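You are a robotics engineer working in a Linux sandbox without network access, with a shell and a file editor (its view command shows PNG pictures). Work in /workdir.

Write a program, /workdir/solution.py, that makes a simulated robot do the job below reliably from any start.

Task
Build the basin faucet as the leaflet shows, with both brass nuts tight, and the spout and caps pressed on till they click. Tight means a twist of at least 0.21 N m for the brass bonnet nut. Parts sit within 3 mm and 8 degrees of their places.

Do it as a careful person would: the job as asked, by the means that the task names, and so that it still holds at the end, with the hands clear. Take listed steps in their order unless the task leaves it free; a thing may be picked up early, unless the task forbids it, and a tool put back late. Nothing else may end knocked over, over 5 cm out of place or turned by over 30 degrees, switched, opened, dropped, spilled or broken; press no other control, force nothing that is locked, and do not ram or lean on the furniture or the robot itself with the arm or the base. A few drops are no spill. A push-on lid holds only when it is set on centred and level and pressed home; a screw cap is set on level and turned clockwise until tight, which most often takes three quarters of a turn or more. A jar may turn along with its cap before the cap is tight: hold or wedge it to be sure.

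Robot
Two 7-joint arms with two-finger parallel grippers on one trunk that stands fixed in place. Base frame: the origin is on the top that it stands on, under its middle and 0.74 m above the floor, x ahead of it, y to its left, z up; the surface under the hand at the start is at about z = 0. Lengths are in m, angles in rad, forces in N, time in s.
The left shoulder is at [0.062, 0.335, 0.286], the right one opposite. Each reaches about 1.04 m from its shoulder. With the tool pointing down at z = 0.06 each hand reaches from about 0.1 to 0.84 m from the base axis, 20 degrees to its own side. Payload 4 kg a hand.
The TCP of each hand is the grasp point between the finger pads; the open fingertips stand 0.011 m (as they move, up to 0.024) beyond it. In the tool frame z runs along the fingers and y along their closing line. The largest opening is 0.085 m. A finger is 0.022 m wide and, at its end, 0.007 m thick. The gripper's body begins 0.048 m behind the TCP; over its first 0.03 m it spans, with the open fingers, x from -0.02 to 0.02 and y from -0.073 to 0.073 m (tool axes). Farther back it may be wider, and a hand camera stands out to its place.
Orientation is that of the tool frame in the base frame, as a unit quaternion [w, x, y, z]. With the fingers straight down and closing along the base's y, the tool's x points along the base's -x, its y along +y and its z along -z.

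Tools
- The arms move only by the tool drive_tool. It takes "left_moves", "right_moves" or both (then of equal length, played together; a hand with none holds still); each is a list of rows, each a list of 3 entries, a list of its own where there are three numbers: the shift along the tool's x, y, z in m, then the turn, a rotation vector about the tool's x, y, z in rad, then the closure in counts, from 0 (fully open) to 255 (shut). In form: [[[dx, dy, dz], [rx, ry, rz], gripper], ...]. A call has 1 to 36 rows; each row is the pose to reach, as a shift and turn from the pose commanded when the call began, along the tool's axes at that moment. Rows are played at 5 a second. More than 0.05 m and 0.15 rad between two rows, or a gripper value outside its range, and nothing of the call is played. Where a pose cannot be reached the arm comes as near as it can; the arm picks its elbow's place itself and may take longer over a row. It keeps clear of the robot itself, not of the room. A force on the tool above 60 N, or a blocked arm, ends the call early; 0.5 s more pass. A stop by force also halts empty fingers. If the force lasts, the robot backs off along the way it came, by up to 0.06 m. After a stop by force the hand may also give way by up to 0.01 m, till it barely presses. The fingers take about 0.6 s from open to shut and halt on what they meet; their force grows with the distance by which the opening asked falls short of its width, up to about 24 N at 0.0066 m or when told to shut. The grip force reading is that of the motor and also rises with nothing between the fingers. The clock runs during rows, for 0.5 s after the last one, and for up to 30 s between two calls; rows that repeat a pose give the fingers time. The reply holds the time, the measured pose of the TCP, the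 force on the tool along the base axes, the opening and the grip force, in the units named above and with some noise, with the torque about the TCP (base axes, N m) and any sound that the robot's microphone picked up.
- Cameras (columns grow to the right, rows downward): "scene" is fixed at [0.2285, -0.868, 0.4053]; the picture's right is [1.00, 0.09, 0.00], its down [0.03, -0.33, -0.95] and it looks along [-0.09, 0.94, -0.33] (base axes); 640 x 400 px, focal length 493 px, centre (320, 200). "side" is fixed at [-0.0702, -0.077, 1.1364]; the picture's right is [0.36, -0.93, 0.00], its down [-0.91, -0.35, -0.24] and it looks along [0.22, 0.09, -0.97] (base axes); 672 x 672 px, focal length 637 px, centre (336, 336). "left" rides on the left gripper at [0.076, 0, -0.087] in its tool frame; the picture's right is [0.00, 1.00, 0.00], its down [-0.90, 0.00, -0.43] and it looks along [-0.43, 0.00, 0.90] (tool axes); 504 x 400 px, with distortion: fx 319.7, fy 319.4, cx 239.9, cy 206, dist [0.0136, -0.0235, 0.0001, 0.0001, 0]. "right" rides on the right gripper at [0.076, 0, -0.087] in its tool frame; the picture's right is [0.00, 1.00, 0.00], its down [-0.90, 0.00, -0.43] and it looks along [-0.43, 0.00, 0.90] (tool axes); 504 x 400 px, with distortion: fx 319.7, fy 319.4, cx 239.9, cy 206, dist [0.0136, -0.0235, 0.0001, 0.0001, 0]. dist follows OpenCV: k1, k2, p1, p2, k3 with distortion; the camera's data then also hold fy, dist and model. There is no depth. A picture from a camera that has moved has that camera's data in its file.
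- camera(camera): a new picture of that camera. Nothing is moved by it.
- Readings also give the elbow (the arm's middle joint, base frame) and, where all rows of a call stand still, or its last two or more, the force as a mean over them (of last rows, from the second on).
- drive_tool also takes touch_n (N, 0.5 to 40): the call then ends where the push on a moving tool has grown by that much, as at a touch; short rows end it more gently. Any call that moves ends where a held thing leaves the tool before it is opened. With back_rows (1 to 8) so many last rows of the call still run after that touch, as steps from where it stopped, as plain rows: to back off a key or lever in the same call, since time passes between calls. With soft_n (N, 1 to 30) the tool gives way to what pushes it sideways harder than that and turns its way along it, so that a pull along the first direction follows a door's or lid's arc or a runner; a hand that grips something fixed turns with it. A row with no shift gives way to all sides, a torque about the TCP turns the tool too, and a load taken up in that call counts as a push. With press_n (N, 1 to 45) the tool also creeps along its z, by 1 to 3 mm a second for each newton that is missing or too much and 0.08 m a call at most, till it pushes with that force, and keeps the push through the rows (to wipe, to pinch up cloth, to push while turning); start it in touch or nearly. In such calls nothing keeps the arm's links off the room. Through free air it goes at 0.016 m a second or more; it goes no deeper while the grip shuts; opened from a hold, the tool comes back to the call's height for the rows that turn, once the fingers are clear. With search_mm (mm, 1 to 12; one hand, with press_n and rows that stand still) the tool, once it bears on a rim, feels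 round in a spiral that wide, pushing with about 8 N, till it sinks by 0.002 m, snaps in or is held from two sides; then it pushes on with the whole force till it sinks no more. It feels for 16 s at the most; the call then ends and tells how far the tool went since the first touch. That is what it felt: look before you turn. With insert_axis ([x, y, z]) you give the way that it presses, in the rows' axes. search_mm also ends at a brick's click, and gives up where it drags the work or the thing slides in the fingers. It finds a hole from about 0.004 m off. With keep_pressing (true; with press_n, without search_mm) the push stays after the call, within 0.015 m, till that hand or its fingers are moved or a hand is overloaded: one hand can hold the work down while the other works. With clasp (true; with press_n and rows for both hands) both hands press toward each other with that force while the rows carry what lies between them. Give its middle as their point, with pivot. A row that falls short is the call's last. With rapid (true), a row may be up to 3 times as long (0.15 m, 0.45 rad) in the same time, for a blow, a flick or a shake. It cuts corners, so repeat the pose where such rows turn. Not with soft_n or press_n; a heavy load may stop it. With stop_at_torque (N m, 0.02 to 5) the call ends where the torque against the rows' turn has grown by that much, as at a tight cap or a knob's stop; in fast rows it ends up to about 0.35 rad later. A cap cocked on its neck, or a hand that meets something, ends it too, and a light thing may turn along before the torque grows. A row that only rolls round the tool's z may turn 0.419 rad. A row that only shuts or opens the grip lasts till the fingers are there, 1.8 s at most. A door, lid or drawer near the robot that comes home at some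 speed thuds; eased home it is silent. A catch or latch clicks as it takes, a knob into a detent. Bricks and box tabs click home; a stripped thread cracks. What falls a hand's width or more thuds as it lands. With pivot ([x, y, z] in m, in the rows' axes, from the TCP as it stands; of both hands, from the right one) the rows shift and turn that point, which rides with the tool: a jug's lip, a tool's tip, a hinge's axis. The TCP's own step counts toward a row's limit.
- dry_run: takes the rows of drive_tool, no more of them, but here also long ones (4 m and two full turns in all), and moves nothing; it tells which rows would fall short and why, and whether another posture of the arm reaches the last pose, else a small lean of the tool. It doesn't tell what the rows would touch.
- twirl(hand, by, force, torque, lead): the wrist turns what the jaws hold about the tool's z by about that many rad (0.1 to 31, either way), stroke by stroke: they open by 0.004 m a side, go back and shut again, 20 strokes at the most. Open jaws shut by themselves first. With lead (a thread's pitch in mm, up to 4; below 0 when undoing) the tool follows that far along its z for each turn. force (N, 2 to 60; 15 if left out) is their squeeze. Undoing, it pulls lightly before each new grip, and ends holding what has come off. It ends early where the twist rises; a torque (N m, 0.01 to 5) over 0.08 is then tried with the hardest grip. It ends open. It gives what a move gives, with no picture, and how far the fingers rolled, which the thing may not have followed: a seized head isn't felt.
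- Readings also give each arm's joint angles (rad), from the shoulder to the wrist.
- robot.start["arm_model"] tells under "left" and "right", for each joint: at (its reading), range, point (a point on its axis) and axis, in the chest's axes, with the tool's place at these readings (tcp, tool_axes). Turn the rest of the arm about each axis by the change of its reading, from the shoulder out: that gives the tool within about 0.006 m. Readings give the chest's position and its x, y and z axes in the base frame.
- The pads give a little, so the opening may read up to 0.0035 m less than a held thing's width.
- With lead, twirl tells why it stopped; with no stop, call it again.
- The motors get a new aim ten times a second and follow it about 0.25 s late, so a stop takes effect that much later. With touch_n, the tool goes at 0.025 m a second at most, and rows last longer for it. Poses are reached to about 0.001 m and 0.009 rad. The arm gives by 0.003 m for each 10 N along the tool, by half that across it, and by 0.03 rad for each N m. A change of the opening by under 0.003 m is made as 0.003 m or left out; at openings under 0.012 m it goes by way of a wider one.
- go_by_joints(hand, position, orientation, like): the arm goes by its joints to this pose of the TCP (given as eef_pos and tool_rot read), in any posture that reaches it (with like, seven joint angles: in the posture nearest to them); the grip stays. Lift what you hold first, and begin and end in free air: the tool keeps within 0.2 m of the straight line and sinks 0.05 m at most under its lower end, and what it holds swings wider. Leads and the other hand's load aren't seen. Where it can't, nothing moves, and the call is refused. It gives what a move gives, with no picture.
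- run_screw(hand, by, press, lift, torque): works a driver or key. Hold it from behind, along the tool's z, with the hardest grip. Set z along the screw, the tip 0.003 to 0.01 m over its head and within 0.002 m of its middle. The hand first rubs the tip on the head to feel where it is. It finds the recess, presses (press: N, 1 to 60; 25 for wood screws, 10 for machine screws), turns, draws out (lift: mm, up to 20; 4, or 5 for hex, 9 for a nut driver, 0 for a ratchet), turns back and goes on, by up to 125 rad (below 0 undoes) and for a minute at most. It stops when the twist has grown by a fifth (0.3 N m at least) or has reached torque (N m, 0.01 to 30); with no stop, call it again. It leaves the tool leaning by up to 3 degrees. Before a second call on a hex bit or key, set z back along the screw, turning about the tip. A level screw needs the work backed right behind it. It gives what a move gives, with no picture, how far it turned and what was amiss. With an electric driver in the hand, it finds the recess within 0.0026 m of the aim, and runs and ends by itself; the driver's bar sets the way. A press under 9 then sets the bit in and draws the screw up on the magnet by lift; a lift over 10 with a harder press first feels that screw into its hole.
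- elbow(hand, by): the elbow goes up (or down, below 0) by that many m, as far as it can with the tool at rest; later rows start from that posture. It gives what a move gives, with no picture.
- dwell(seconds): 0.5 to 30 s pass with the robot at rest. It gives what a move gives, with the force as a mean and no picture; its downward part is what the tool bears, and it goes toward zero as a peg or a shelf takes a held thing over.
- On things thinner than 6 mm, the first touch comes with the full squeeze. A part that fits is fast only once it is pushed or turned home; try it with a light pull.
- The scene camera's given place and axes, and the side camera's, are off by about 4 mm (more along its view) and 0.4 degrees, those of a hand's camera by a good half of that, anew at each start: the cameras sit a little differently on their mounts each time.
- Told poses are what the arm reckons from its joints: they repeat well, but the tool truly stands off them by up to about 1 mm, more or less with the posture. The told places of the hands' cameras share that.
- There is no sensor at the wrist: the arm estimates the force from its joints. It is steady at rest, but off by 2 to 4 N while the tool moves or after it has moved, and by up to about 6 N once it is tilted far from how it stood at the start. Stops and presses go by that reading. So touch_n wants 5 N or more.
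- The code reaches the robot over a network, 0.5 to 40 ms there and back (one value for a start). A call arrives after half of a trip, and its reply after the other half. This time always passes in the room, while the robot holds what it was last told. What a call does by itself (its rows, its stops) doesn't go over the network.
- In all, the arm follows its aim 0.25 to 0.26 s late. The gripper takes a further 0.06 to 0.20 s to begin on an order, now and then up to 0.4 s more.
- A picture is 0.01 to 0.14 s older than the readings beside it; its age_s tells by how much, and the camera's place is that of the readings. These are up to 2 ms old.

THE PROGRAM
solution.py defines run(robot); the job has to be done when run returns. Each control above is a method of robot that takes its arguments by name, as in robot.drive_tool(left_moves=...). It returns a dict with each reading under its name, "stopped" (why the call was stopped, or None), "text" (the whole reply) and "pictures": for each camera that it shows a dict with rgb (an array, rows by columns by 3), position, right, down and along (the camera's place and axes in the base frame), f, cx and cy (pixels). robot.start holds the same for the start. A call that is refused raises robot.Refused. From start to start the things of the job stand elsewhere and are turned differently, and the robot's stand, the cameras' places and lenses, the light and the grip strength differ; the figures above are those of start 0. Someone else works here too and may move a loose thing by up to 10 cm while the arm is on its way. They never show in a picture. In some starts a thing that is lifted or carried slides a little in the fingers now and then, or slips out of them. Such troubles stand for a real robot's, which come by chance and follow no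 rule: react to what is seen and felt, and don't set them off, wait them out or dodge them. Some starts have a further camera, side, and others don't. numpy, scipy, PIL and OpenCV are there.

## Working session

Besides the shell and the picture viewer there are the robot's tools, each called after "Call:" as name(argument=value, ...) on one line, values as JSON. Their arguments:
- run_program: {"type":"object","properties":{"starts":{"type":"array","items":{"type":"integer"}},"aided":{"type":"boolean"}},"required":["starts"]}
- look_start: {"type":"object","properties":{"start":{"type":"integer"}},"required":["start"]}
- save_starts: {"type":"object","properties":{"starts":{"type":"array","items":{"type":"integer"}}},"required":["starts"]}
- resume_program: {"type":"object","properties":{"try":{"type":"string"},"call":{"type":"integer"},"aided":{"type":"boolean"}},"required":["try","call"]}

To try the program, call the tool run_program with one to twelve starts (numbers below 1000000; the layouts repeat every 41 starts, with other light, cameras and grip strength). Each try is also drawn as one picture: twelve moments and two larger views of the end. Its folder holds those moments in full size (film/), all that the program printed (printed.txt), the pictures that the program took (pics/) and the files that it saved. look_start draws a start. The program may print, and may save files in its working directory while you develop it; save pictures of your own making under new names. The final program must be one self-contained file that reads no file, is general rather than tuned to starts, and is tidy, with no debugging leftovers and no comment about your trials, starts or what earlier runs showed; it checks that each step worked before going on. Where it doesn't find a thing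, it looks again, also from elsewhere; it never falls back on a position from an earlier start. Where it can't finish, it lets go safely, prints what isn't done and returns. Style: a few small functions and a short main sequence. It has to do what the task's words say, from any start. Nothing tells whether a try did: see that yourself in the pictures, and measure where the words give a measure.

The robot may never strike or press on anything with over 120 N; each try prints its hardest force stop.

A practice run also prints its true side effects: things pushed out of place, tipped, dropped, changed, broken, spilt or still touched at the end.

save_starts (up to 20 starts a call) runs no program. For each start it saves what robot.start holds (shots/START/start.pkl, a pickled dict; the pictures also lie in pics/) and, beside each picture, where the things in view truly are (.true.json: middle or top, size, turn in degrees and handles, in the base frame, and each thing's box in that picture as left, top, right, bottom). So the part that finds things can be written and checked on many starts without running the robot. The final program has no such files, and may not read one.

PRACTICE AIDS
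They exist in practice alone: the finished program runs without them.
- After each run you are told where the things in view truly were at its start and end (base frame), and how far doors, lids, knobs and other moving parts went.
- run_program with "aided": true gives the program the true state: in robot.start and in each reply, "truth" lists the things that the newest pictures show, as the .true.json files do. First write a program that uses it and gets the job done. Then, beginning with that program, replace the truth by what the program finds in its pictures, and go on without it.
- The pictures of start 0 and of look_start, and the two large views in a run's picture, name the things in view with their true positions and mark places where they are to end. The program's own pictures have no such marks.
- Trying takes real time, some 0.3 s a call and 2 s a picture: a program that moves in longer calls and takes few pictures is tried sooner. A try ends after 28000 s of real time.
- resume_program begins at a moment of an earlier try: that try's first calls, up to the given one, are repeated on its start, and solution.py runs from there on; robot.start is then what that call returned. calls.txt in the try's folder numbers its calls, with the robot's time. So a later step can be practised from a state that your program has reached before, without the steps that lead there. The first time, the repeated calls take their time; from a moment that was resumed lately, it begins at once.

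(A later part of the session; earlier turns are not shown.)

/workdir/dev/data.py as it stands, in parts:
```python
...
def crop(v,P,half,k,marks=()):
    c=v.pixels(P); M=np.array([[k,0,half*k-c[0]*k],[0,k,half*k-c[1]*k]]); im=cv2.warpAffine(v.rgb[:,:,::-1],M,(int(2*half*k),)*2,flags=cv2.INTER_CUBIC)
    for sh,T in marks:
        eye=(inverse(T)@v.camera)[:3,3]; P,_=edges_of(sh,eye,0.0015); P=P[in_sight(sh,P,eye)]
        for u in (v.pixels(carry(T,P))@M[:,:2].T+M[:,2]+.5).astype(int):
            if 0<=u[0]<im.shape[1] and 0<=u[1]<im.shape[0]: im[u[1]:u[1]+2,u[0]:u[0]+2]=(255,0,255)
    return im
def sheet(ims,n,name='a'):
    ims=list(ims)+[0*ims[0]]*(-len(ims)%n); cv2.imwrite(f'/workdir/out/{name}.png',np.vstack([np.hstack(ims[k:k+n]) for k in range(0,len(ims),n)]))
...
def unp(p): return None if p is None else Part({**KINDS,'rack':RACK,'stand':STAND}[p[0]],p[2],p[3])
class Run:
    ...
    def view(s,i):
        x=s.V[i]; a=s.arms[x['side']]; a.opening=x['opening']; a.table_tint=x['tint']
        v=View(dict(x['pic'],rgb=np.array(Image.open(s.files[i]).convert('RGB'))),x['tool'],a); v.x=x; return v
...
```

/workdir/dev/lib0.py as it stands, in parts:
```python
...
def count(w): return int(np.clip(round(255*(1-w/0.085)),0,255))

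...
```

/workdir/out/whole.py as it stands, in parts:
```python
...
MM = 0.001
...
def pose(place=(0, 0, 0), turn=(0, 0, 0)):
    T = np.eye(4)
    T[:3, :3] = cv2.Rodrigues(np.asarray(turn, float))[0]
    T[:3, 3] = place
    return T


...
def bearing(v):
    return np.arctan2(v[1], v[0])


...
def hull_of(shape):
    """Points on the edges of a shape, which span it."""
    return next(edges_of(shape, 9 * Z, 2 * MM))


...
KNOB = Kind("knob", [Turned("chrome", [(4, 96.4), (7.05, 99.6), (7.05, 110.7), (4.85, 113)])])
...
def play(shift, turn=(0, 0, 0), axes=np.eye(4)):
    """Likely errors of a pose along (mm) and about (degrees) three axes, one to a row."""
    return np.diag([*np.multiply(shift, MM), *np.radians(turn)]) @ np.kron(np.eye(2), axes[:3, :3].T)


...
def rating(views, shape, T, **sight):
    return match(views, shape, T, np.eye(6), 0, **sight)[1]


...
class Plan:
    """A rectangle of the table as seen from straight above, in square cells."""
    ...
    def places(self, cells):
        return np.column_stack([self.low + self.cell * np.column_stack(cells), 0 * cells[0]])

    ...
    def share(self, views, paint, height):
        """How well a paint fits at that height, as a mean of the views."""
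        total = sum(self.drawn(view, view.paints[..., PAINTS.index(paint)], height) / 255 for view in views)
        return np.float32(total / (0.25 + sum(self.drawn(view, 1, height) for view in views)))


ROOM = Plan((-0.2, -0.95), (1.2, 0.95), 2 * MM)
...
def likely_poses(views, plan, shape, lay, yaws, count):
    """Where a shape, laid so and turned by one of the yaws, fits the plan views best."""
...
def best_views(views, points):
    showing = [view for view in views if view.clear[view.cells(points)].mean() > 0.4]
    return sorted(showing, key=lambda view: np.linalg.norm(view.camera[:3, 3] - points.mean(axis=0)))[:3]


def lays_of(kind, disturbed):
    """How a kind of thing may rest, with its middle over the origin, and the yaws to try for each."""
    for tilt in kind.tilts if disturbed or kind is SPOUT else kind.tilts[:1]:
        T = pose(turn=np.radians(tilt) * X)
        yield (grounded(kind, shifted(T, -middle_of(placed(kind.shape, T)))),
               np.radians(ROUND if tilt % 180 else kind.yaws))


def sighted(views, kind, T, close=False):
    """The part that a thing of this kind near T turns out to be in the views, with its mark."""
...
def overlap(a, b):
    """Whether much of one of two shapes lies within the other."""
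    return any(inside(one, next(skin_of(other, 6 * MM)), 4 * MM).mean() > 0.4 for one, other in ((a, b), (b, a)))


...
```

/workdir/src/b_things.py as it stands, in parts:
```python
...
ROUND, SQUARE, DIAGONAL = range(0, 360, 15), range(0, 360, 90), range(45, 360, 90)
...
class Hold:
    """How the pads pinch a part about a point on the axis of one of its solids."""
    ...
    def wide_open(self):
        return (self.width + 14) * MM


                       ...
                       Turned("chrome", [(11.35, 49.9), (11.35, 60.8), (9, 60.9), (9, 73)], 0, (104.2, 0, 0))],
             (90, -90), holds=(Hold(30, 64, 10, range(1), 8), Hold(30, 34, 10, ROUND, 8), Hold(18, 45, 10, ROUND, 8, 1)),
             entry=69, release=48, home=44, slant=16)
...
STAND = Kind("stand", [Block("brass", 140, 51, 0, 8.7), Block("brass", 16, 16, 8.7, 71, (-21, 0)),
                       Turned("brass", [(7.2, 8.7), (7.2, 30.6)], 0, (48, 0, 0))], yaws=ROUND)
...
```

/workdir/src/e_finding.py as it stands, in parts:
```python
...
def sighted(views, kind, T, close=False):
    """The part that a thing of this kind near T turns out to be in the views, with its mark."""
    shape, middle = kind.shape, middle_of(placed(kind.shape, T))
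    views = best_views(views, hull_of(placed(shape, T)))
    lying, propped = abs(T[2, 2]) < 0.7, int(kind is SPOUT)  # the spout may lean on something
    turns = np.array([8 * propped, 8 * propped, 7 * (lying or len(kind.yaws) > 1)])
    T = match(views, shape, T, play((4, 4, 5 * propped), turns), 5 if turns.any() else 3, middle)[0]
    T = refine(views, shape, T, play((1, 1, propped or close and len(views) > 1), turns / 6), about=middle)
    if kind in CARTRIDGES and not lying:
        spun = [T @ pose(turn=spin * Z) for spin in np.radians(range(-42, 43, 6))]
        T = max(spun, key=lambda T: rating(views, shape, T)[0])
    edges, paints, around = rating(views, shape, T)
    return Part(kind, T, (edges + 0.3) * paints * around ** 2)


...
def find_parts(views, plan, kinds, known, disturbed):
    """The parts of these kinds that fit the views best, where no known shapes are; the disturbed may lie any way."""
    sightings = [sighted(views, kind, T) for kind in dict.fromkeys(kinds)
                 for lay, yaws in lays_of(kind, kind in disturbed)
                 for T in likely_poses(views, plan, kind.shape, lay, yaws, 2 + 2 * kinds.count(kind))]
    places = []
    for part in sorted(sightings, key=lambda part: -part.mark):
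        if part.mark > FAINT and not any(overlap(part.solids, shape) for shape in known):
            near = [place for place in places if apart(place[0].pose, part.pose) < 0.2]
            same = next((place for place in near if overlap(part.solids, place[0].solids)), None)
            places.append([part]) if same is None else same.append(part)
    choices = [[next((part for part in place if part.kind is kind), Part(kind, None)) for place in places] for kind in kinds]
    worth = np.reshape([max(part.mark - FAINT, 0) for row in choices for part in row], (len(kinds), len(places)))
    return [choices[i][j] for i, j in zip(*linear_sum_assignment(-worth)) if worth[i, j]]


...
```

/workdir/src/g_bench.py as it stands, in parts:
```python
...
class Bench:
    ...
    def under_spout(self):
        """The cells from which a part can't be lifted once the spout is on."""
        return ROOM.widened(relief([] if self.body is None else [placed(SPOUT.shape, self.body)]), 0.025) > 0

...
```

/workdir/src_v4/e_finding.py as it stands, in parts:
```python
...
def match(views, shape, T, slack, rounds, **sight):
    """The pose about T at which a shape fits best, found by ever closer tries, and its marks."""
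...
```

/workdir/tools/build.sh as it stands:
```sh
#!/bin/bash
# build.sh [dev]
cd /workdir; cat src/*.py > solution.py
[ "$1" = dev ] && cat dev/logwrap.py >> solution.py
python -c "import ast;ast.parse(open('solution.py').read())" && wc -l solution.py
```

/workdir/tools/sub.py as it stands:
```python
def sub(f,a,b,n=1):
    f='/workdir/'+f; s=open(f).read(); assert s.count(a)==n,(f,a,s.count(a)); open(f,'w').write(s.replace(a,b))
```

View /workdir/out/a.png

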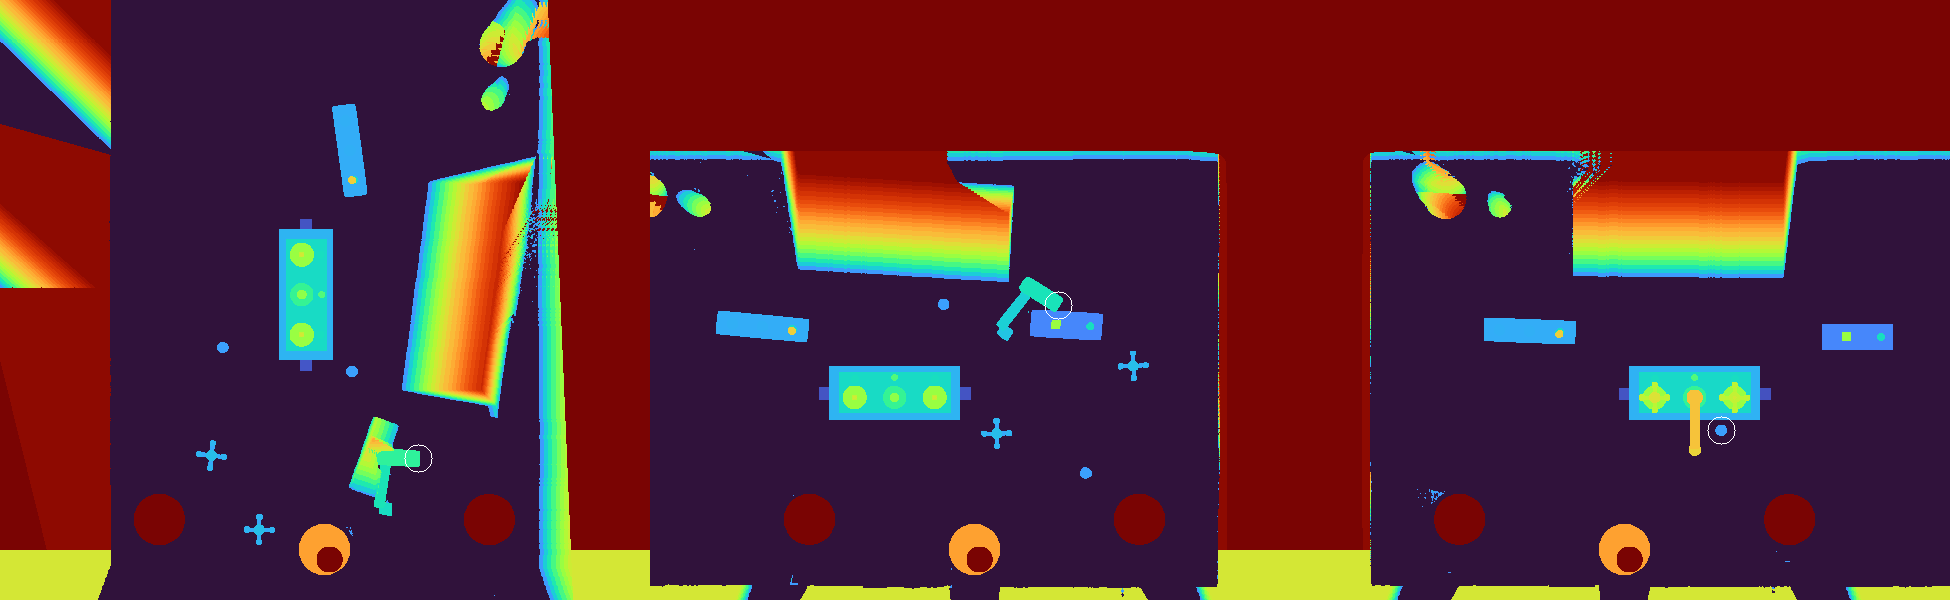

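```bash
cd /workdir && python - <<'E'
import sys; sys.path.insert(0,'tools')
from sub import sub
sub('src/g_bench.py','self.body)]), 0.025) > 0','self.body)]), 0.045) > 0')
sub('src/b_things.py','Hold(18, 45, 10, ROUND, 8, 1)','Hold(18, 34, 6, ROUND, 8, 1)')
sub('src/b_things.py','(self.width + 14) * MM','(self.width + 11) * MM')
E
cd dev; cat > x5.py <<'E'
from data import *
R=Run('022_start117'); views=[R.view(i) for i in range(22)]
table = ROOM.places(np.nonzero(cv2.erode(ROOM.share(views, "table", 0), np.ones((15, 15))) > 0.5))
plan = Plan(table.min(axis=0) - 0.09, table.max(axis=0) + 0.09, 3 * MM)
old=[unp(p) for p in R.sv[0]['loose'] if p[0] in('stand','spout')]; print([(p.kind.name,p.pose[:3,3],p.mark) for p in old], overlap(old[0].solids,old[1].solids))
for lay,yaws in lays_of(STAND,False):
    for T in likely_poses(views,plan,STAND.shape,lay,yaws,8):
        p=sighted(views,STAND,T); print(T[:2,3],np.degrees(bearing(T[:3,0])),p.mark,rating(best_views(views,hull_of(p.solids)),STAND.shape,p.pose))
sheet([crop(v,old[0].pose[:3,3],100,2,[(p.kind.shape,p.pose) for p in old]) for v in best_views(views,hull_of(old[0].solids))],3)
E
python x5.py
```

```text
[('stand', array([ 0.203, -0.105,  0.   ]), np.float64(0.3460972666196674)), ('spout', array([ 0.182, -0.189,  0.017]), np.float64(0.34557559412094496))] False
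[ 0.822 -0.047] 14.999999999999998 0.21533872306417653 [0.2   0.879 0.7  ]
[ 0.822 -0.047] -165.00000000000003 0.21430129737705456 [0.179 0.878 0.714]
[ 0.69 -0.08] -149.99999999999997 0.1170919189396138 [0.063 0.449 0.848]
[ 0.69 -0.08] 29.999999999999996 0.12422334086380908 [0.078 0.464 0.841]
[ 0.753 -0.05 ] -149.99999999999997 0.2451739090838756 [0.144 0.797 0.832]
[ 0.753 -0.05 ] 29.999999999999996 0.24551861918083423 [0.158 0.77  0.835]
[ 0.216 -0.101] -30.00000000000003 0.342934694514341 [0.197 0.646 0.804]
[ 0.216 -0.101] 150.0 0.3588239180660706 [0.263 0.634 0.812]
```

View /workdir/out/a.png

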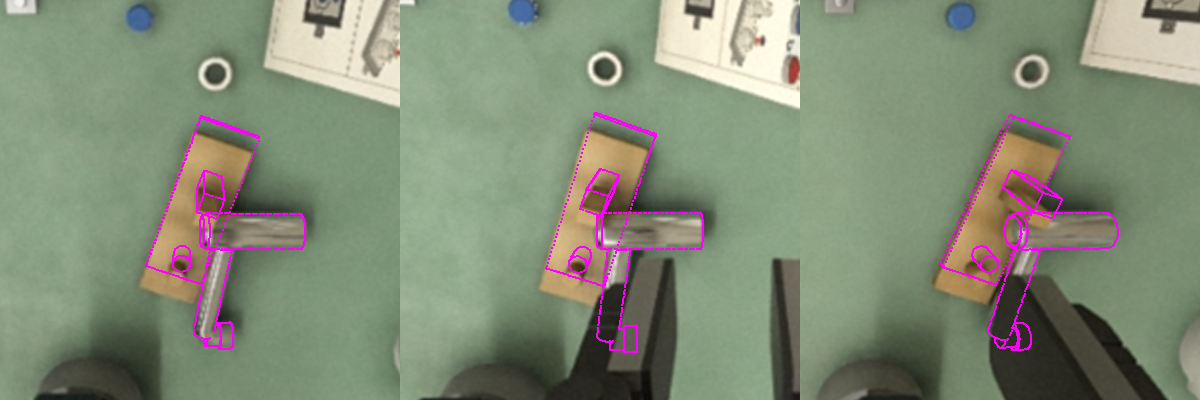

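```bash
cd /workdir && python - <<'E'
import sys; sys.path.insert(0,'tools')
from sub import sub
f='src/e_finding.py'
sub(f,'2 + 2 * kinds.count(kind))]','2 * kinds.count(kind) + min(len(yaws) + 1, 6))]')
sub(f,'''    T = match(views, shape, T, play((4, 4, 5 * propped), turns), 5 if turns.any() else 3, middle)[0]
''','''    stray = 4 if kind.holds or kind is KNOB else 10  # the holders may be partly hidden
    T = match(views, shape, T, play((stray, stray, 5 * propped), turns), 6 if turns.any() else 3, middle)[0]
''')
E
cd dev; python x5.py; (timeout 1500 python x1.py 022_start117 019_start100 019_start110 022_start115 > ../out/x1a.txt 2>&1 &) ; timeout 575 python x1.py 022_start122 019_start101 019_start103 019_start105 > ../out/x1b.txt 2>&1; sleep 10; cat ../out/x1a.txt ../out/x1b.txt
```

```text
[('stand', array([ 0.203, -0.105,  0.   ]), np.float64(0.3460972666196674)), ('spout', array([ 0.182, -0.189,  0.017]), np.float64(0.34557559412094496))] False
[ 0.822 -0.047] 14.999999999999998 0.21915651351046836 [0.214 0.874 0.699]
[ 0.822 -0.047] -165.00000000000003 0.20682410917635619 [0.202 0.883 0.683]
[ 0.69 -0.08] -149.99999999999997 0.11631149103405673 [0.089 0.415 0.849]
[ 0.69 -0.08] 29.999999999999996 0.12471233198011981 [0.084 0.462 0.839]
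[ 0.753 -0.05 ] -149.99999999999997 0.3845902923205116 [0.228 0.883 0.908]
[ 0.753 -0.05 ] 29.999999999999996 0.3837889573953922 [0.237 0.848 0.918]
[ 0.216 -0.101] -30.00000000000003 0.437194483815928 [0.275 0.689 0.816]
[ 0.216 -0.101] 150.0 0.5146386934864816 [0.403 0.682 0.818]
022_start117 L 35 n 18 minmark 0.33 [] 45s
     ['blue cartridge table 1s', 'cover table 2s']
019_start100 L 18 n 18 minmark 0.26 [] 45s
     ['seat table 2s']
019_start110 L 28 n 18 minmark 0.22 [] 30s
     ['ASIDE handle [0.44 0.  ]', 'ASIDE blue cap [0.34 0.08]']
022_start115 L 33 n 18 minmark 0.30 [] 47s
     ['seat table 1s', 'cover table 2s', 'ASIDE red cap [ 0.32 -0.02]', 'by arm']
022_start122 L 40 n 18 minmark 0.24 [] 44s
     ['by arm', 'handle table 1s', 'handle table 1s']
019_start101 L 19 n 18 minmark 0.21 [] 46s
     ['by arm']
019_start103 L 21 n 18 minmark 0.24 [] 29s
     ['seat table 1s']
019_start105 L 23 n 18 minmark 0.10 [] 42s
     ['seat table 2s', 'seat table 1s', 'red cartridge table 1s', 'ASIDE handle [0.44 0.  ]']
```

```bash
cd /workdir && cp -r src src_v5 && tools/build.sh dev && python -c "import solution" && rm -f log.txt
```

```text
1664 solution.py
```

Call:
run_program(starts=[124,125,126,127,128,129,130,131,132,133,134,135], aided=true)

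```text
start 124: the program ran to its end; ended at 1580 s after 914 calls; force stops 0; side effects: none; picture: runs/023_start124/film.png
truly, at the start (base frame, m): rubber seat middle [0.374, 0.432, 0.004], turned 0.0 degrees; red valve cartridge middle [0.384, 0.177, 0.031], turned -156.0 degrees; chrome valve cover middle [0.286, 0.242, 0.021], turned -33.0 degrees; cross handle middle [0.271, -0.19, 0.01], turned 178.0 degrees; rubber seat middle [0.398, 0.131, 0.004], turned 125.0 degrees; blue valve cartridge middle [0.599, 0.231, 0.031], turned -121.0 degrees; chrome valve cover middle [0.106, 0.204, 0.021], turned 115.0 degrees; cross handle middle [0.588, -0.348, 0.01], turned 124.0 degrees; nylon bushing middle [0.147, 0.036, 0.005], turned 151.0 degrees; chrome spout collar middle [0.385, -0.446, 0.007], turned 5.0 degrees; drain lift rod middle [0.423, 0.25, 0.062], turned -90.0 degrees; brass bonnet nut middle [0.414, 0.039, 0.009], turned 64.0 degrees; red index cap middle [0.222, -0.027, 0.007], turned 119.0 degrees; brass bonnet nut middle [0.453, 0.145, 0.009], turned -11.0 degrees; blue index cap middle [0.208, -0.088, 0.007], turned -65.0 degrees; chrome spout middle [0.257, -0.288, 0.013], turned -178.0 degrees
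truly, at the end (base frame, m): rubber seat middle [0.305, -0.07, 0.034], turned -79.0 degrees; red valve cartridge middle [0.305, 0.09, 0.069], turned -92.0 degrees; chrome valve cover middle [0.304, 0.09, 0.051], turned -32.0 degrees; cross handle middle [0.305, -0.07, 0.082], turned 180.0 degrees; rubber seat middle [0.305, 0.09, 0.034], turned 127.0 degrees; chrome valve cover middle [0.305, -0.07, 0.051], turned 160.0 degrees; cross handle middle [0.305, 0.09, 0.082], turned -90.0 degrees; nylon bushing middle [0.305, 0.01, 0.035], turned 120.0 degrees; chrome spout collar middle [0.305, 0.01, 0.037], turned 79.0 degrees; drain lift rod middle [0.347, 0.01, 0.087], turned -90.0 degrees; brass bonnet nut middle [0.305, 0.09, 0.055], turned 42.0 degrees; red index cap middle [0.305, 0.09, 0.099], turned 104.0 degrees; brass bonnet nut middle [0.305, -0.07, 0.055], turned -86.0 degrees; blue index cap middle [0.305, -0.07, 0.099], turned -81.0 degrees; chrome spout middle [0.254, 0.011, 0.089], turned -91.0 degrees
trouble: the fingers don't hold the nut

start 125: the program ran to its end; ended at 2034 s after 1179 calls; force stops 0; side effects: none; picture: runs/023_start125/film.png
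truly, at the start (base frame, m): rubber seat middle [0.211, 0.435, 0.004], turned 15.0 degrees; red valve cartridge middle [0.186, 0.29, 0.031], turned 63.0 degrees; chrome valve cover middle [0.314, 0.359, 0.021], turned 63.0 degrees; cross handle middle [0.117, -0.186, 0.01], turned 15.0 degrees; rubber seat middle [0.349, 0.214, 0.004], turned 36.0 degrees; blue valve cartridge middle [0.325, 0.272, 0.031], turned 176.0 degrees; chrome valve cover middle [0.155, 0.455, 0.021], turned -172.0 degrees; cross handle middle [0.318, -0.172, 0.01], turned 0.0 degrees; nylon bushing middle [0.459, -0.003, 0.005], turned 1.0 degrees; chrome spout collar middle [0.124, -0.012, 0.007], turned -85.0 degrees; drain lift rod middle [0.414, 0.323, 0.062], turned -94.0 degrees; brass bonnet nut middle [0.425, 0.067, 0.009], turned -160.0 degrees; red index cap middle [0.556, -0.271, 0.007], turned 169.0 degrees; brass bonnet nut middle [0.328, 0.548, 0.009], turned -85.0 degrees; blue index cap middle [0.233, -0.173, 0.007], turned -79.0 degrees; chrome spout middle [0.284, -0.386, 0.013], turned -74.0 degrees
truly, at the end (base frame, m): rubber seat middle [0.305, -0.021, 0.034], turned -121.0 degrees; red valve cartridge middle [0.305, 0.14, 0.069], turned 89.0 degrees; chrome valve cover middle [0.305, 0.14, 0.051], turned 63.0 degrees; cross handle middle [0.305, -0.02, 0.082], turned 90.0 degrees; rubber seat middle [0.305, 0.14, 0.034], turned 4.0 degrees; blue valve cartridge middle [0.305, -0.02, 0.069], turned -92.0 degrees; chrome valve cover middle [0.305, -0.02, 0.051], turned -7.0 degrees; cross handle middle [0.305, 0.14, 0.082], turned 90.0 degrees; nylon bushing middle [0.305, 0.06, 0.035], turned -60.0 degrees; chrome spout collar middle [0.306, 0.06, 0.037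], turned -174.0 degrees; drain lift rod middle [0.343, 0.059, 0.087], turned -105.0 degrees; brass bonnet nut middle [0.305, 0.14, 0.055], turned -179.0 degrees; red index cap middle [0.305, 0.14, 0.099], turned -139.0 degrees; brass bonnet nut middle [0.305, -0.02, 0.055], turned 135.0 degrees; blue index cap middle [0.305, -0.02, 0.099], turned -65.0 degrees; chrome spout middle [0.254, 0.061, 0.089], turned -91.0 degrees
trouble: the fingers don't hold the seat
trouble: the fingers don't hold the red cartridge
trouble: the fingers don't hold the red cartridge
trouble: the fingers don't hold the red cartridge

start 126: the program ran to its end; ended at 2118 s after 1236 calls; force stops 0; side effects: none; picture: runs/023_start126/film.png
truly, at the start (base frame, m): rubber seat middle [0.503, -0.145, 0.004], turned -173.0 degrees; red valve cartridge middle [0.896, 0.148, 0.031], turned -169.0 degrees; chrome valve cover middle [0.874, 0.069, 0.021], turned 127.0 degrees; cross handle middle [0.418, 0.211, 0.01], turned -112.0 degrees; rubber seat middle [0.807, -0.116, 0.004], turned -10.0 degrees; blue valve cartridge middle [0.747, 0.05, 0.031], turned 44.0 degrees; chrome valve cover middle [0.775, -0.242, 0.021], turned 150.0 degrees; cross handle middle [0.145, -0.16, 0.01], turned -123.0 degrees; nylon bushing middle [0.41, 0.125, 0.005], turned 160.0 degrees; chrome spout collar middle [0.613, -0.102, 0.007], turned -157.0 degrees; drain lift rod middle [0.799, -0.046, 0.062], turned 174.0 degrees; brass bonnet nut middle [0.538, 0.139, 0.009], turned 74.0 degrees; red index cap middle [0.329, -0.141, 0.007], turned -110.0 degrees; brass bonnet nut middle [0.762, 0.251, 0.009], turned 47.0 degrees; blue index cap middle [0.354, -0.056, 0.007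], turned 43.0 degrees; chrome spout middle [0.275, 0.032, 0.013], turned -123.0 degrees
truly, at the end (base frame, m): rubber seat middle [0.59, 0.044, 0.034], turned -163.0 degrees; red valve cartridge middle [0.59, 0.045, 0.069], turned -1.0 degrees; chrome valve cover middle [0.43, 0.045, 0.051], turned 40.0 degrees; cross handle middle [0.59, 0.045, 0.082], turned -90.0 degrees; rubber seat middle [0.43, 0.044, 0.034], turned 134.0 degrees; blue valve cartridge middle [0.43, 0.045, 0.069], turned 0.0 degrees; chrome valve cover middle [0.59, 0.046, 0.051], turned -150.0 degrees; cross handle middle [0.43, 0.045, 0.082], turned -90.0 degrees; nylon bushing middle [0.51, 0.045, 0.035], turned 131.0 degrees; chrome spout collar middle [0.51, 0.045, 0.037], turned -112.0 degrees; drain lift rod middle [0.51, 0.005, 0.087], turned -180.0 degrees; brass bonnet nut middle [0.43, 0.045, 0.055], turned 67.0 degrees; red index cap middle [0.59, 0.045, 0.099], turned -112.0 degrees; brass bonnet nut middle [0.59, 0.045, 0.055], turned -2.0 degrees; blue index cap middle [0.43, 0.045, 0.099], turned 73.0 degrees; chrome spout middle [0.511, 0.096, 0.089], turned 179.0 degrees
trouble: the fingers don't hold the red cartridge
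trouble: the fingers don't hold the blue cartridge
trouble: the fingers don't hold the cover
trouble: the fingers don't hold the bushing
trouble: the fingers don't hold the bushing

start 127: the program ran to its end; ended at 2055 s after 1209 calls; force stops 0; side effects: none; picture: runs/023_start127/film.png
truly, at the start (base frame, m): rubber seat middle [0.475, 0.242, 0.004], turned -68.0 degrees; red valve cartridge middle [0.407, 0.099, 0.031], turned -161.0 degrees; chrome valve cover middle [0.254, 0.442, 0.021], turned -94.0 degrees; cross handle middle [0.097, -0.125, 0.01], turned -110.0 degrees; rubber seat middle [0.456, 0.058, 0.004], turned -57.0 degrees; blue valve cartridge middle [0.213, 0.205, 0.031], turned -46.0 degrees; chrome valve cover middle [0.279, 0.259, 0.021], turned -101.0 degrees; cross handle middle [0.34, -0.406, 0.01], turned 150.0 degrees; nylon bushing middle [0.196, -0.372, 0.005], turned 83.0 degrees; chrome spout collar middle [0.452, -0.103, 0.007], turned 0.0 degrees; drain lift rod middle [0.403, 0.289, 0.062], turned -70.0 degrees; brass bonnet nut middle [0.079, 0.117, 0.009], turned -160.0 degrees; red index cap middle [0.172, -0.007, 0.007], turned -54.0 degrees; brass bonnet nut middle [0.412, 0.195, 0.009], turned -152.0 degrees; blue index cap middle [0.373, -0.144, 0.007], turned -7.0 degrees; chrome spout middle [0.284, -0.156, 0.013], turned 172.0 degrees
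truly, at the end (base frame, m): rubber seat middle [0.305, -0.02, 0.034], turned -74.0 degrees; red valve cartridge middle [0.305, 0.14, 0.069], turned -91.0 degrees; chrome valve cover middle [0.305, -0.02, 0.051], turned 145.0 degrees; cross handle middle [0.305, -0.02, 0.082], turned -90.0 degrees; rubber seat middle [0.305, 0.14, 0.034], turned -50.0 degrees; blue valve cartridge middle [0.305, -0.02, 0.069], turned -91.0 degrees; chrome valve cover middle [0.305, 0.14, 0.051], turned -146.0 degrees; cross handle middle [0.305, 0.14, 0.082], turned -90.0 degrees; nylon bushing middle [0.305, 0.06, 0.035], turned -8.0 degrees; chrome spout collar middle [0.306, 0.06, 0.037], turned 0.0 degrees; drain lift rod middle [0.341, 0.059, 0.086], turned -90.0 degrees; brass bonnet nut middle [0.305, 0.14, 0.055], turned 102.0 degrees; red index cap middle [0.305, 0.14, 0.099], turned -23.0 degrees; brass bonnet nut middle [0.305, -0.02, 0.055], turned 176.0 degrees; blue index cap middle [0.305, -0.02, 0.099], turned -8.0 degrees; chrome spout middle [0.254, 0.061, 0.089], turned -91.0 degrees
trouble: the fingers don't hold the seat
trouble: the left hand stopped short
trouble: the rod is no longer where it was
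trouble: the rod is no longer where it was
trouble: the rod is no longer where it was
trouble: the rod is no longer where it was
trouble: the rod is no longer where it was
not done: rod

start 128: the program ran to its end; ended at 2501 s after 1385 calls; force stops 0; side effects: none; picture: runs/023_start128/film.png
truly, at the start (base frame, m): rubber seat middle [0.428, 0.069, 0.004], turned 161.0 degrees; red valve cartridge middle [0.613, 0.264, 0.031], turned -178.0 degrees; chrome valve cover middle [0.243, 0.472, 0.021], turned 16.0 degrees; cross handle middle [0.363, -0.502, 0.01], turned -136.0 degrees; rubber seat middle [0.214, 0.343, 0.004], turned 95.0 degrees; blue valve cartridge middle [0.393, 0.359, 0.031], turned 141.0 degrees; chrome valve cover middle [0.273, 0.21, 0.021], turned -143.0 degrees; cross handle middle [0.179, -0.401, 0.01], turned -82.0 degrees; nylon bushing middle [0.462, -0.105, 0.005], turned -166.0 degrees; chrome spout collar middle [0.21, 0.064, 0.007], turned 127.0 degrees; drain lift rod middle [0.448, 0.163, 0.062], turned -81.0 degrees; brass bonnet nut middle [0.444, 0.463, 0.009], turned -45.0 degrees; red index cap middle [0.303, -0.254, 0.007], turned -165.0 degrees; brass bonnet nut middle [0.357, 0.218, 0.009], turned 54.0 degrees; blue index cap middle [0.44, -0.057, 0.007], turned -101.0 degrees; chrome spout middle [0.247, -0.194, 0.013], turned -117.0 degrees
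truly, at the end (base frame, m): rubber seat middle [0.305, 0.089, 0.034], turned 160.0 degrees; red valve cartridge middle [0.305, 0.09, 0.069], turned -92.0 degrees; chrome valve cover middle [0.305, -0.07, 0.051], turned -60.0 degrees; cross handle middle [0.305, 0.09, 0.082], turned 4.0 degrees; rubber seat middle [0.305, -0.071, 0.034], turned 42.0 degrees; blue valve cartridge middle [0.305, -0.07, 0.069], turned 87.0 degrees; chrome valve cover middle [0.304, 0.09, 0.051], turned -83.0 degrees; cross handle middle [0.305, -0.07, 0.082], turned 180.0 degrees; nylon bushing middle [0.305, 0.01, 0.035], turned -166.0 degrees; chrome spout collar middle [0.305, 0.011, 0.037], turned 97.0 degrees; drain lift rod middle [0.344, 0.01, 0.087], turned -90.0 degrees; brass bonnet nut middle [0.305, -0.07, 0.055], turned 83.0 degrees; red index cap middle [0.305, 0.09, 0.099], turned -164.0 degrees; brass bonnet nut middle [0.305, 0.09, 0.055], turned 33.0 degrees; blue index cap middle [0.305, -0.07, 0.099], turned -112.0 degrees; chrome spout middle [0.254, 0.011, 0.089], turned -91.0 degrees
trouble: the fingers don't hold the red cartridge
trouble: the fingers don't hold the nut
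trouble: the nut doesn't go on
trouble: the nut doesn't go on

start 129: the program ran to its end; ended at 1483 s after 854 calls; force stops 0; side effects: none; picture: runs/023_start129/film.png
truly, at the start (base frame, m): rubber seat middle [0.19, -0.235, 0.004], turned 50.0 degrees; red valve cartridge middle [0.263, 0.0, 0.031], turned -175.0 degrees; chrome valve cover middle [0.111, 0.033, 0.021], turned -30.0 degrees; cross handle middle [0.083, -0.589, 0.01], turned 176.0 degrees; rubber seat middle [0.322, 0.088, 0.004], turned 165.0 degrees; blue valve cartridge middle [0.388, -0.13, 0.031], turned -48.0 degrees; chrome valve cover middle [0.09, -0.13, 0.021], turned 0.0 degrees; cross handle middle [0.463, -0.733, 0.01], turned 27.0 degrees; nylon bushing middle [0.071, -0.24, 0.005], turned -149.0 degrees; chrome spout collar middle [0.262, -0.683, 0.007], turned -41.0 degrees; drain lift rod middle [0.444, -0.056, 0.062], turned -83.0 degrees; brass bonnet nut middle [0.359, 0.193, 0.009], turned 11.0 degrees; red index cap middle [0.533, -0.552, 0.007], turned 37.0 degrees; brass bonnet nut middle [0.405, -0.2, 0.009], turned -95.0 degrees; blue index cap middle [0.207, -0.398, 0.007], turned 155.0 degrees; chrome spout middle [0.403, -0.38, 0.02], turned 0.0 degrees
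truly, at the end (base frame, m): rubber seat middle [0.305, -0.16, 0.034], turned 57.0 degrees; red valve cartridge middle [0.305, -0.16, 0.069], turned -92.0 degrees; chrome valve cover middle [0.305, -0.32, 0.051], turned 15.0 degrees; cross handle middle [0.305, -0.32, 0.082], turned -90.0 degrees; rubber seat middle [0.304, -0.32, 0.034], turned 104.0 degrees; blue valve cartridge middle [0.305, -0.32, 0.069], turned -92.0 degrees; chrome valve cover middle [0.305, -0.16, 0.051], turned 0.0 degrees; cross handle middle [0.305, -0.16, 0.082], turned 90.0 degrees; nylon bushing middle [0.305, -0.24, 0.035], turned -149.0 degrees; chrome spout collar middle [0.305, -0.24, 0.037], turned 48.0 degrees; drain lift rod middle [0.342, -0.241, 0.087], turned -45.0 degrees; brass bonnet nut middle [0.305, -0.16, 0.055], turned -58.0 degrees; red index cap middle [0.305, -0.16, 0.099], turned 127.0 degrees; brass bonnet nut middle [0.305, -0.32, 0.055], turned -131.0 degrees; blue index cap middle [0.305, -0.32, 0.099], turned 171.0 degrees; chrome spout middle [0.254, -0.239, 0.089], turned -91.0 degrees

start 130: the program ran to its end; ended at 1554 s after 897 calls; force stops 0; side effects: none; picture: runs/023_start130/film.png
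truly, at the start (base frame, m): rubber seat middle [0.171, 0.288, 0.004], turned -160.0 degrees; red valve cartridge middle [0.132, 0.033, 0.031], turned -80.0 degrees; chrome valve cover middle [0.279, 0.38, 0.021], turned -42.0 degrees; cross handle middle [0.296, -0.376, 0.01], turned -66.0 degrees; rubber seat middle [0.42, 0.117, 0.004], turned 134.0 degrees; blue valve cartridge middle [0.083, 0.14, 0.031], turned -74.0 degrees; chrome valve cover middle [0.319, 0.18, 0.021], turned -130.0 degrees; cross handle middle [0.331, -0.266, 0.01], turned -143.0 degrees; nylon bushing middle [0.209, -0.398, 0.005], turned -124.0 degrees; chrome spout collar middle [0.428, -0.127, 0.007], turned 41.0 degrees; drain lift rod middle [0.411, 0.204, 0.062], turned -83.0 degrees; brass bonnet nut middle [0.455, 0.395, 0.009], turned -75.0 degrees; red index cap middle [0.145, -0.255, 0.007], turned 120.0 degrees; brass bonnet nut middle [0.239, -0.028, 0.009], turned 82.0 degrees; blue index cap middle [0.494, -0.44, 0.007], turned -9.0 degrees; chrome spout middle [0.484, -0.322, 0.018], turned -4.0 degrees
truly, at the end (base frame, m): rubber seat middle [0.305, -0.119, 0.034], turned -111.0 degrees; red valve cartridge middle [0.305, 0.04, 0.069], turned -91.0 degrees; chrome valve cover middle [0.305, 0.04, 0.051], turned -27.0 degrees; cross handle middle [0.305, 0.04, 0.082], turned -1.0 degrees; rubber seat middle [0.305, 0.04, 0.034], turned 103.0 degrees; blue valve cartridge middle [0.305, -0.12, 0.069], turned 89.0 degrees; chrome valve cover middle [0.305, -0.12, 0.051], turned -145.0 degrees; cross handle middle [0.305, -0.12, 0.082], turned -91.0 degrees; nylon bushing middle [0.305, -0.04, 0.035], turned -64.0 degrees; chrome spout collar middle [0.305,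 -0.04, 0.037], turned 26.0 degrees; drain lift rod middle [0.343, -0.04, 0.087], turned -136.0 degrees; brass bonnet nut middle [0.305, 0.04, 0.055], turned -153.0 degrees; red index cap middle [0.305, 0.04, 0.099], turned 68.0 degrees; brass bonnet nut middle [0.305, -0.12, 0.055], turned 19.0 degrees; blue index cap middle [0.305, -0.12, 0.099], turned 63.0 degrees; chrome spout middle [0.254, -0.039, 0.089], turned -91.0 degrees

start 131: the program ran to its end; ended at 2241 s after 1300 calls; force stops 0; side effects: none; picture: runs/023_start131/film.png
truly, at the start (base frame, m): rubber seat middle [0.176, 0.238, 0.004], turned 25.0 degrees; red valve cartridge middle [0.305, 0.585, 0.031], turned 76.0 degrees; chrome valve cover middle [0.252, 0.365, 0.021], turned -31.0 degrees; cross handle middle [0.136, 0.122, 0.01], turned 158.0 degrees; rubber seat middle [0.303, 0.521, 0.004], turned -35.0 degrees; blue valve cartridge middle [0.469, 0.332, 0.031], turned -151.0 degrees; chrome valve cover middle [0.448, 0.262, 0.021], turned -10.0 degrees; cross handle middle [0.272, -0.075, 0.01], turned -118.0 degrees; nylon bushing middle [0.421, -0.044, 0.005], turned -26.0 degrees; chrome spout collar middle [0.544, -0.212, 0.007], turned -63.0 degrees; drain lift rod middle [0.368, 0.419, 0.062], turned -93.0 degrees; brass bonnet nut middle [0.12, 0.422, 0.009], turned -55.0 degrees; red index cap middle [0.432, 0.047, 0.007], turned -4.0 degrees; brass bonnet nut middle [0.534, 0.5, 0.009], turned -12.0 degrees; blue index cap middle [0.346, -0.278, 0.007], turned 16.0 degrees; chrome spout middle [0.413, 0.069, 0.017], turned 145.0 degrees
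truly, at the end (base frame, m): rubber seat middle [0.305, 0.241, 0.034], turned 42.0 degrees; chrome valve cover middle [0.305, 0.08, 0.051], turned -45.0 degrees; cross handle middle [0.305, 0.08, 0.082], turned 179.0 degrees; rubber seat middle [0.304, 0.079, 0.034], turned -115.0 degrees; blue valve cartridge middle [0.305, 0.08, 0.069], turned 89.0 degrees; chrome valve cover middle [0.305, 0.24, 0.051], turned -24.0 degrees; cross handle middle [0.305, 0.24, 0.082], turned -90.0 degrees; nylon bushing middle [0.305, 0.16, 0.035], turned -41.0 degrees; chrome spout collar middle [0.305, 0.16, 0.037], turned -18.0 degrees; drain lift rod middle [0.342, 0.159, 0.087], turned -120.0 degrees; brass bonnet nut middle [0.305, 0.24, 0.055], turned 77.0 degrees; red index cap middle [0.305, 0.24, 0.099], turned 39.0 degrees; brass bonnet nut middle [0.305, 0.08, 0.055], turned -124.0 degrees; blue index cap middle [0.305, 0.08, 0.099], turned 23.0 degrees; chrome spout middle [0.254, 0.161, 0.089], turned -91.0 degrees
trouble: no red cap is seen
trouble: the left hand stopped short
trouble: the rod is no longer where it was
trouble: the rod is no longer where it was
trouble: the rod is no longer where it was
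trouble: the rod is no longer where it was
trouble: the rod is no longer where it was
not done: rod

start 132: the program ran to its end; ended at 853 s after 492 calls; force stops 0; side effects: none; picture: runs/023_start132/film.png
truly, at the start (base frame, m): rubber seat middle [0.109, 0.175, 0.004], turned 165.0 degrees; red valve cartridge middle [0.407, 0.136, 0.031], turned -106.0 degrees; chrome valve cover middle [0.253, 0.552, 0.021], turned -112.0 degrees; cross handle middle [0.199, -0.254, 0.01], turned 92.0 degrees; rubber seat middle [0.419, 0.007, 0.004], turned -173.0 degrees; blue valve cartridge middle [0.46, 0.167, 0.031], turned 97.0 degrees; chrome valve cover middle [0.304, 0.46, 0.021], turned 66.0 degrees; cross handle middle [0.302, -0.364, 0.01], turned -78.0 degrees; nylon bushing middle [0.068, -0.237, 0.005], turned -101.0 degrees; chrome spout collar middle [0.405, -0.118, 0.007], turned 148.0 degrees; drain lift rod middle [0.424, 0.32, 0.062], turned -91.0 degrees; brass bonnet nut middle [0.186, 0.117, 0.009], turned 133.0 degrees; red index cap middle [0.327, -0.294, 0.007], turned -47.0 degrees; brass bonnet nut middle [0.553, 0.314, 0.009], turned -101.0 degrees; blue index cap middle [0.208, 0.006, 0.007], turned -12.0 degrees; chrome spout middle [0.414, 0.007, 0.013], turned 71.0 degrees
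truly, at the end (base frame, m): rubber seat middle [0.305, 0.14, 0.034], turned 165.0 degrees; red valve cartridge middle [0.407, 0.136, 0.031], turned -106.0 degrees; chrome valve cover middle [0.253, 0.552, 0.021], turned -112.0 degrees; cross handle middle [0.199, -0.254, 0.01], turned 92.0 degrees; rubber seat middle [0.419, 0.007, 0.004], turned -173.0 degrees; blue valve cartridge middle [0.46, 0.167, 0.031], turned 97.0 degrees; chrome valve cover middle [0.304, 0.46, 0.021], turned 66.0 degrees; cross handle middle [0.302, -0.364, 0.01], turned -78.0 degrees; nylon bushing middle [0.068, -0.237, 0.005], turned -101.0 degrees; chrome spout collar middle [0.405, -0.118, 0.007], turned 148.0 degrees; drain lift rod middle [0.424, 0.32, 0.062], turned -91.0 degrees; brass bonnet nut middle [0.186, 0.117, 0.009], turned 133.0 degrees; red index cap middle [0.327, -0.294, 0.007], turned -47.0 degrees; brass bonnet nut middle [0.553, 0.314, 0.009], turned -101.0 degrees; blue index cap middle [0.208, 0.006, 0.007], turned -12.0 degrees; chrome spout middle [0.414, 0.007, 0.013], turned 71.0 degrees
trouble: the right arm has no free way
trouble: the seat can't be reached
trouble: the seat can't be reached
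trouble: the seat can't be reached
trouble: the seat can't be reached
trouble: the seat can't be reached
trouble: the seat can't be reached
not done: seat, red cartridge, blue cartridge, nut, nut, cover, cover, bushing, collar, spout, handle, handle, red cap, blue cap, rod

start 133: the program ran to its end; ended at 1778 s after 1014 calls; force stops 0; side effects: none; picture: runs/023_start133/film.png
truly, at the start (base frame, m): rubber seat middle [0.177, 0.226, 0.004], turned 35.0 degrees; red valve cartridge middle [0.217, 0.507, 0.031], turned 148.0 degrees; chrome valve cover middle [0.267, 0.597, 0.021], turned 125.0 degrees; cross handle middle [0.331, 0.038, 0.01], turned 146.0 degrees; rubber seat middle [0.193, 0.418, 0.004], turned 148.0 degrees; blue valve cartridge middle [0.273, 0.719, 0.031], turned 38.0 degrees; chrome valve cover middle [0.403, 0.408, 0.021], turned -66.0 degrees; cross handle middle [0.337, -0.086, 0.01], turned 94.0 degrees; nylon bushing middle [0.157, -0.028, 0.005], turned 92.0 degrees; chrome spout collar middle [0.297, -0.184, 0.007], turned 2.0 degrees; drain lift rod middle [0.378, 0.551, 0.062], turned -119.0 degrees; brass bonnet nut middle [0.1, 0.414, 0.009], turned 70.0 degrees; red index cap middle [0.121, -0.07, 0.007], turned 168.0 degrees; brass bonnet nut middle [0.442, 0.208, 0.009], turned -109.0 degrees; blue index cap middle [0.415, 0.314, 0.007], turned -93.0 degrees; chrome spout middle [0.149, -0.075, 0.013], turned 52.0 degrees
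truly, at the end (base frame, m): rubber seat middle [0.304, 0.18, 0.034], turned 50.0 degrees; red valve cartridge middle [0.306, 0.34, 0.069], turned 89.0 degrees; chrome valve cover middle [0.305, 0.179, 0.051], turned -24.0 degrees; cross handle middle [0.305, 0.34, 0.082], turned -90.0 degrees; rubber seat middle [0.305, 0.34, 0.034], turned 76.0 degrees; chrome valve cover middle [0.306, 0.34, 0.051], turned -96.0 degrees; cross handle middle [0.305, 0.18, 0.082], turned 90.0 degrees; nylon bushing middle [0.305, 0.26, 0.035], turned 122.0 degrees; chrome spout collar middle [0.305, 0.26, 0.037], turned 45.0 degrees; drain lift rod middle [0.345, 0.258, 0.087], turned -166.0 degrees; red index cap middle [0.306, 0.34, 0.099], turned -114.0 degrees; brass bonnet nut middle [0.305, 0.34, 0.055], turned -104.0 degrees; blue index cap middle [0.305, 0.18, 0.099], turned -138.0 degrees; chrome spout middle [0.254, 0.261, 0.089], turned -91.0 degrees
trouble: the fingers don't hold the seat
trouble: the fingers don't hold the bushing

start 134: the program ran to its end; ended at 1476 s after 850 calls; force stops 0; side effects: none; picture: runs/023_start134/film.png
truly, at the start (base frame, m): rubber seat middle [0.187, 0.253, 0.004], turned 167.0 degrees; red valve cartridge middle [0.184, 0.004, 0.031], turned 172.0 degrees; chrome valve cover middle [0.165, 0.068, 0.021], turned 55.0 degrees; cross handle middle [0.289, -0.553, 0.01], turned 10.0 degrees; rubber seat middle [0.428, -0.082, 0.004], turned 162.0 degrees; blue valve cartridge middle [0.623, 0.23, 0.031], turned 5.0 degrees; chrome valve cover middle [0.392, 0.353, 0.021], turned 125.0 degrees; cross handle middle [0.429, -0.216, 0.01], turned 83.0 degrees; nylon bushing middle [0.303,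 -0.628, 0.005], turned 12.0 degrees; chrome spout collar middle [0.152, -0.281, 0.007], turned 27.0 degrees; drain lift rod middle [0.343, 0.094, 0.062], turned -109.0 degrees; brass bonnet nut middle [0.51, 0.095, 0.009], turned -137.0 degrees; red index cap middle [0.31, -0.455, 0.007], turned -169.0 degrees; brass bonnet nut middle [0.129, -0.128, 0.009], turned -132.0 degrees; blue index cap middle [0.354, -0.464, 0.007], turned -29.0 degrees; chrome spout middle [0.199, -0.515, 0.013], turned 86.0 degrees
truly, at the end (base frame, m): rubber seat middle [0.304, -0.22, 0.034], turned 132.0 degrees; red valve cartridge middle [0.305, -0.06, 0.069], turned 89.0 degrees; chrome valve cover middle [0.304, -0.22, 0.051], turned 40.0 degrees; cross handle middle [0.305, -0.22, 0.082], turned 90.0 degrees; rubber seat middle [0.305, -0.06, 0.034], turned 145.0 degrees; blue valve cartridge middle [0.305, -0.22, 0.069], turned -91.0 degrees; chrome valve cover middle [0.305, -0.06, 0.051], turned 49.0 degrees; cross handle middle [0.305, -0.06, 0.082], turned 89.0 degrees; chrome spout collar middle [0.305, -0.141, 0.037], turned 26.0 degrees; drain lift rod middle [0.344, -0.141, 0.087], turned -180.0 degrees; brass bonnet nut middle [0.305, -0.06, 0.055], turned 144.0 degrees; red index cap middle [0.305, -0.06, 0.099], turned -123.0 degrees; brass bonnet nut middle [0.305, -0.22, 0.055], turned -168.0 degrees; blue index cap middle [0.305, -0.22, 0.099], turned 46.0 degrees; chrome spout middle [0.254, -0.139, 0.089], turned -91.0 degrees

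start 135: the program ran to its end; ended at 1690 s after 972 calls; force stops 0; side effects: none; picture: runs/023_start135/film.png
truly, at the start (base frame, m): rubber seat middle [0.358, 0.236, 0.004], turned -14.0 degrees; red valve cartridge middle [0.18, 0.019, 0.031], turned 20.0 degrees; chrome valve cover middle [0.424, 0.064, 0.021], turned 25.0 degrees; cross handle middle [0.213, -0.168, 0.01], turned -12.0 degrees; rubber seat middle [0.288, 0.323, 0.004], turned -169.0 degrees; blue valve cartridge middle [0.218, 0.309, 0.031], turned 176.0 degrees; chrome valve cover middle [0.544, 0.482, 0.021], turned 26.0 degrees; cross handle middle [0.554, -0.239, 0.01], turned 40.0 degrees; nylon bushing middle [0.294, -0.41, 0.005], turned 179.0 degrees; chrome spout collar middle [0.168, -0.349, 0.007], turned 55.0 degrees; drain lift rod middle [0.368, 0.348, 0.062], turned -103.0 degrees; brass bonnet nut middle [0.137, 0.195, 0.009], turned -98.0 degrees; red index cap middle [0.225, -0.302, 0.007], turned -85.0 degrees; brass bonnet nut middle [0.406, 0.194, 0.009], turned 2.0 degrees; blue index cap middle [0.187, 0.098, 0.007], turned -85.0 degrees; chrome spout middle [0.403, -0.288, 0.023], turned -116.0 degrees
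truly, at the end (base frame, m): rubber seat middle [0.305, 0.14, 0.034], turned -17.0 degrees; red valve cartridge middle [0.305, 0.14, 0.069], turned 89.0 degrees; chrome valve cover middle [0.305, 0.139, 0.051], turned 57.0 degrees; cross handle middle [0.305, -0.021, 0.082], turned 0.0 degrees; rubber seat middle [0.305, -0.02, 0.034], turned 158.0 degrees; blue valve cartridge middle [0.305, -0.02, 0.069], turned 89.0 degrees; chrome valve cover middle [0.305, -0.02, 0.051], turned -48.0 degrees; cross handle middle [0.305, 0.14, 0.082], turned 89.0 degrees; chrome spout collar middle [0.306, 0.06, 0.037], turned 24.0 degrees; drain lift rod middle [0.344, 0.06, 0.087], turned -135.0 degrees; brass bonnet nut middle [0.305, 0.14, 0.055], turned -146.0 degrees; red index cap middle [0.305, 0.14, 0.099], turned -53.0 degrees; brass bonnet nut middle [0.305, -0.02, 0.055], turned -77.0 degrees; blue index cap middle [0.305, -0.02, 0.099], turned -149.0 degrees; chrome spout middle [0.254, 0.062, 0.089], turned -92.0 degrees
trouble: the fingers don't hold the cover
```

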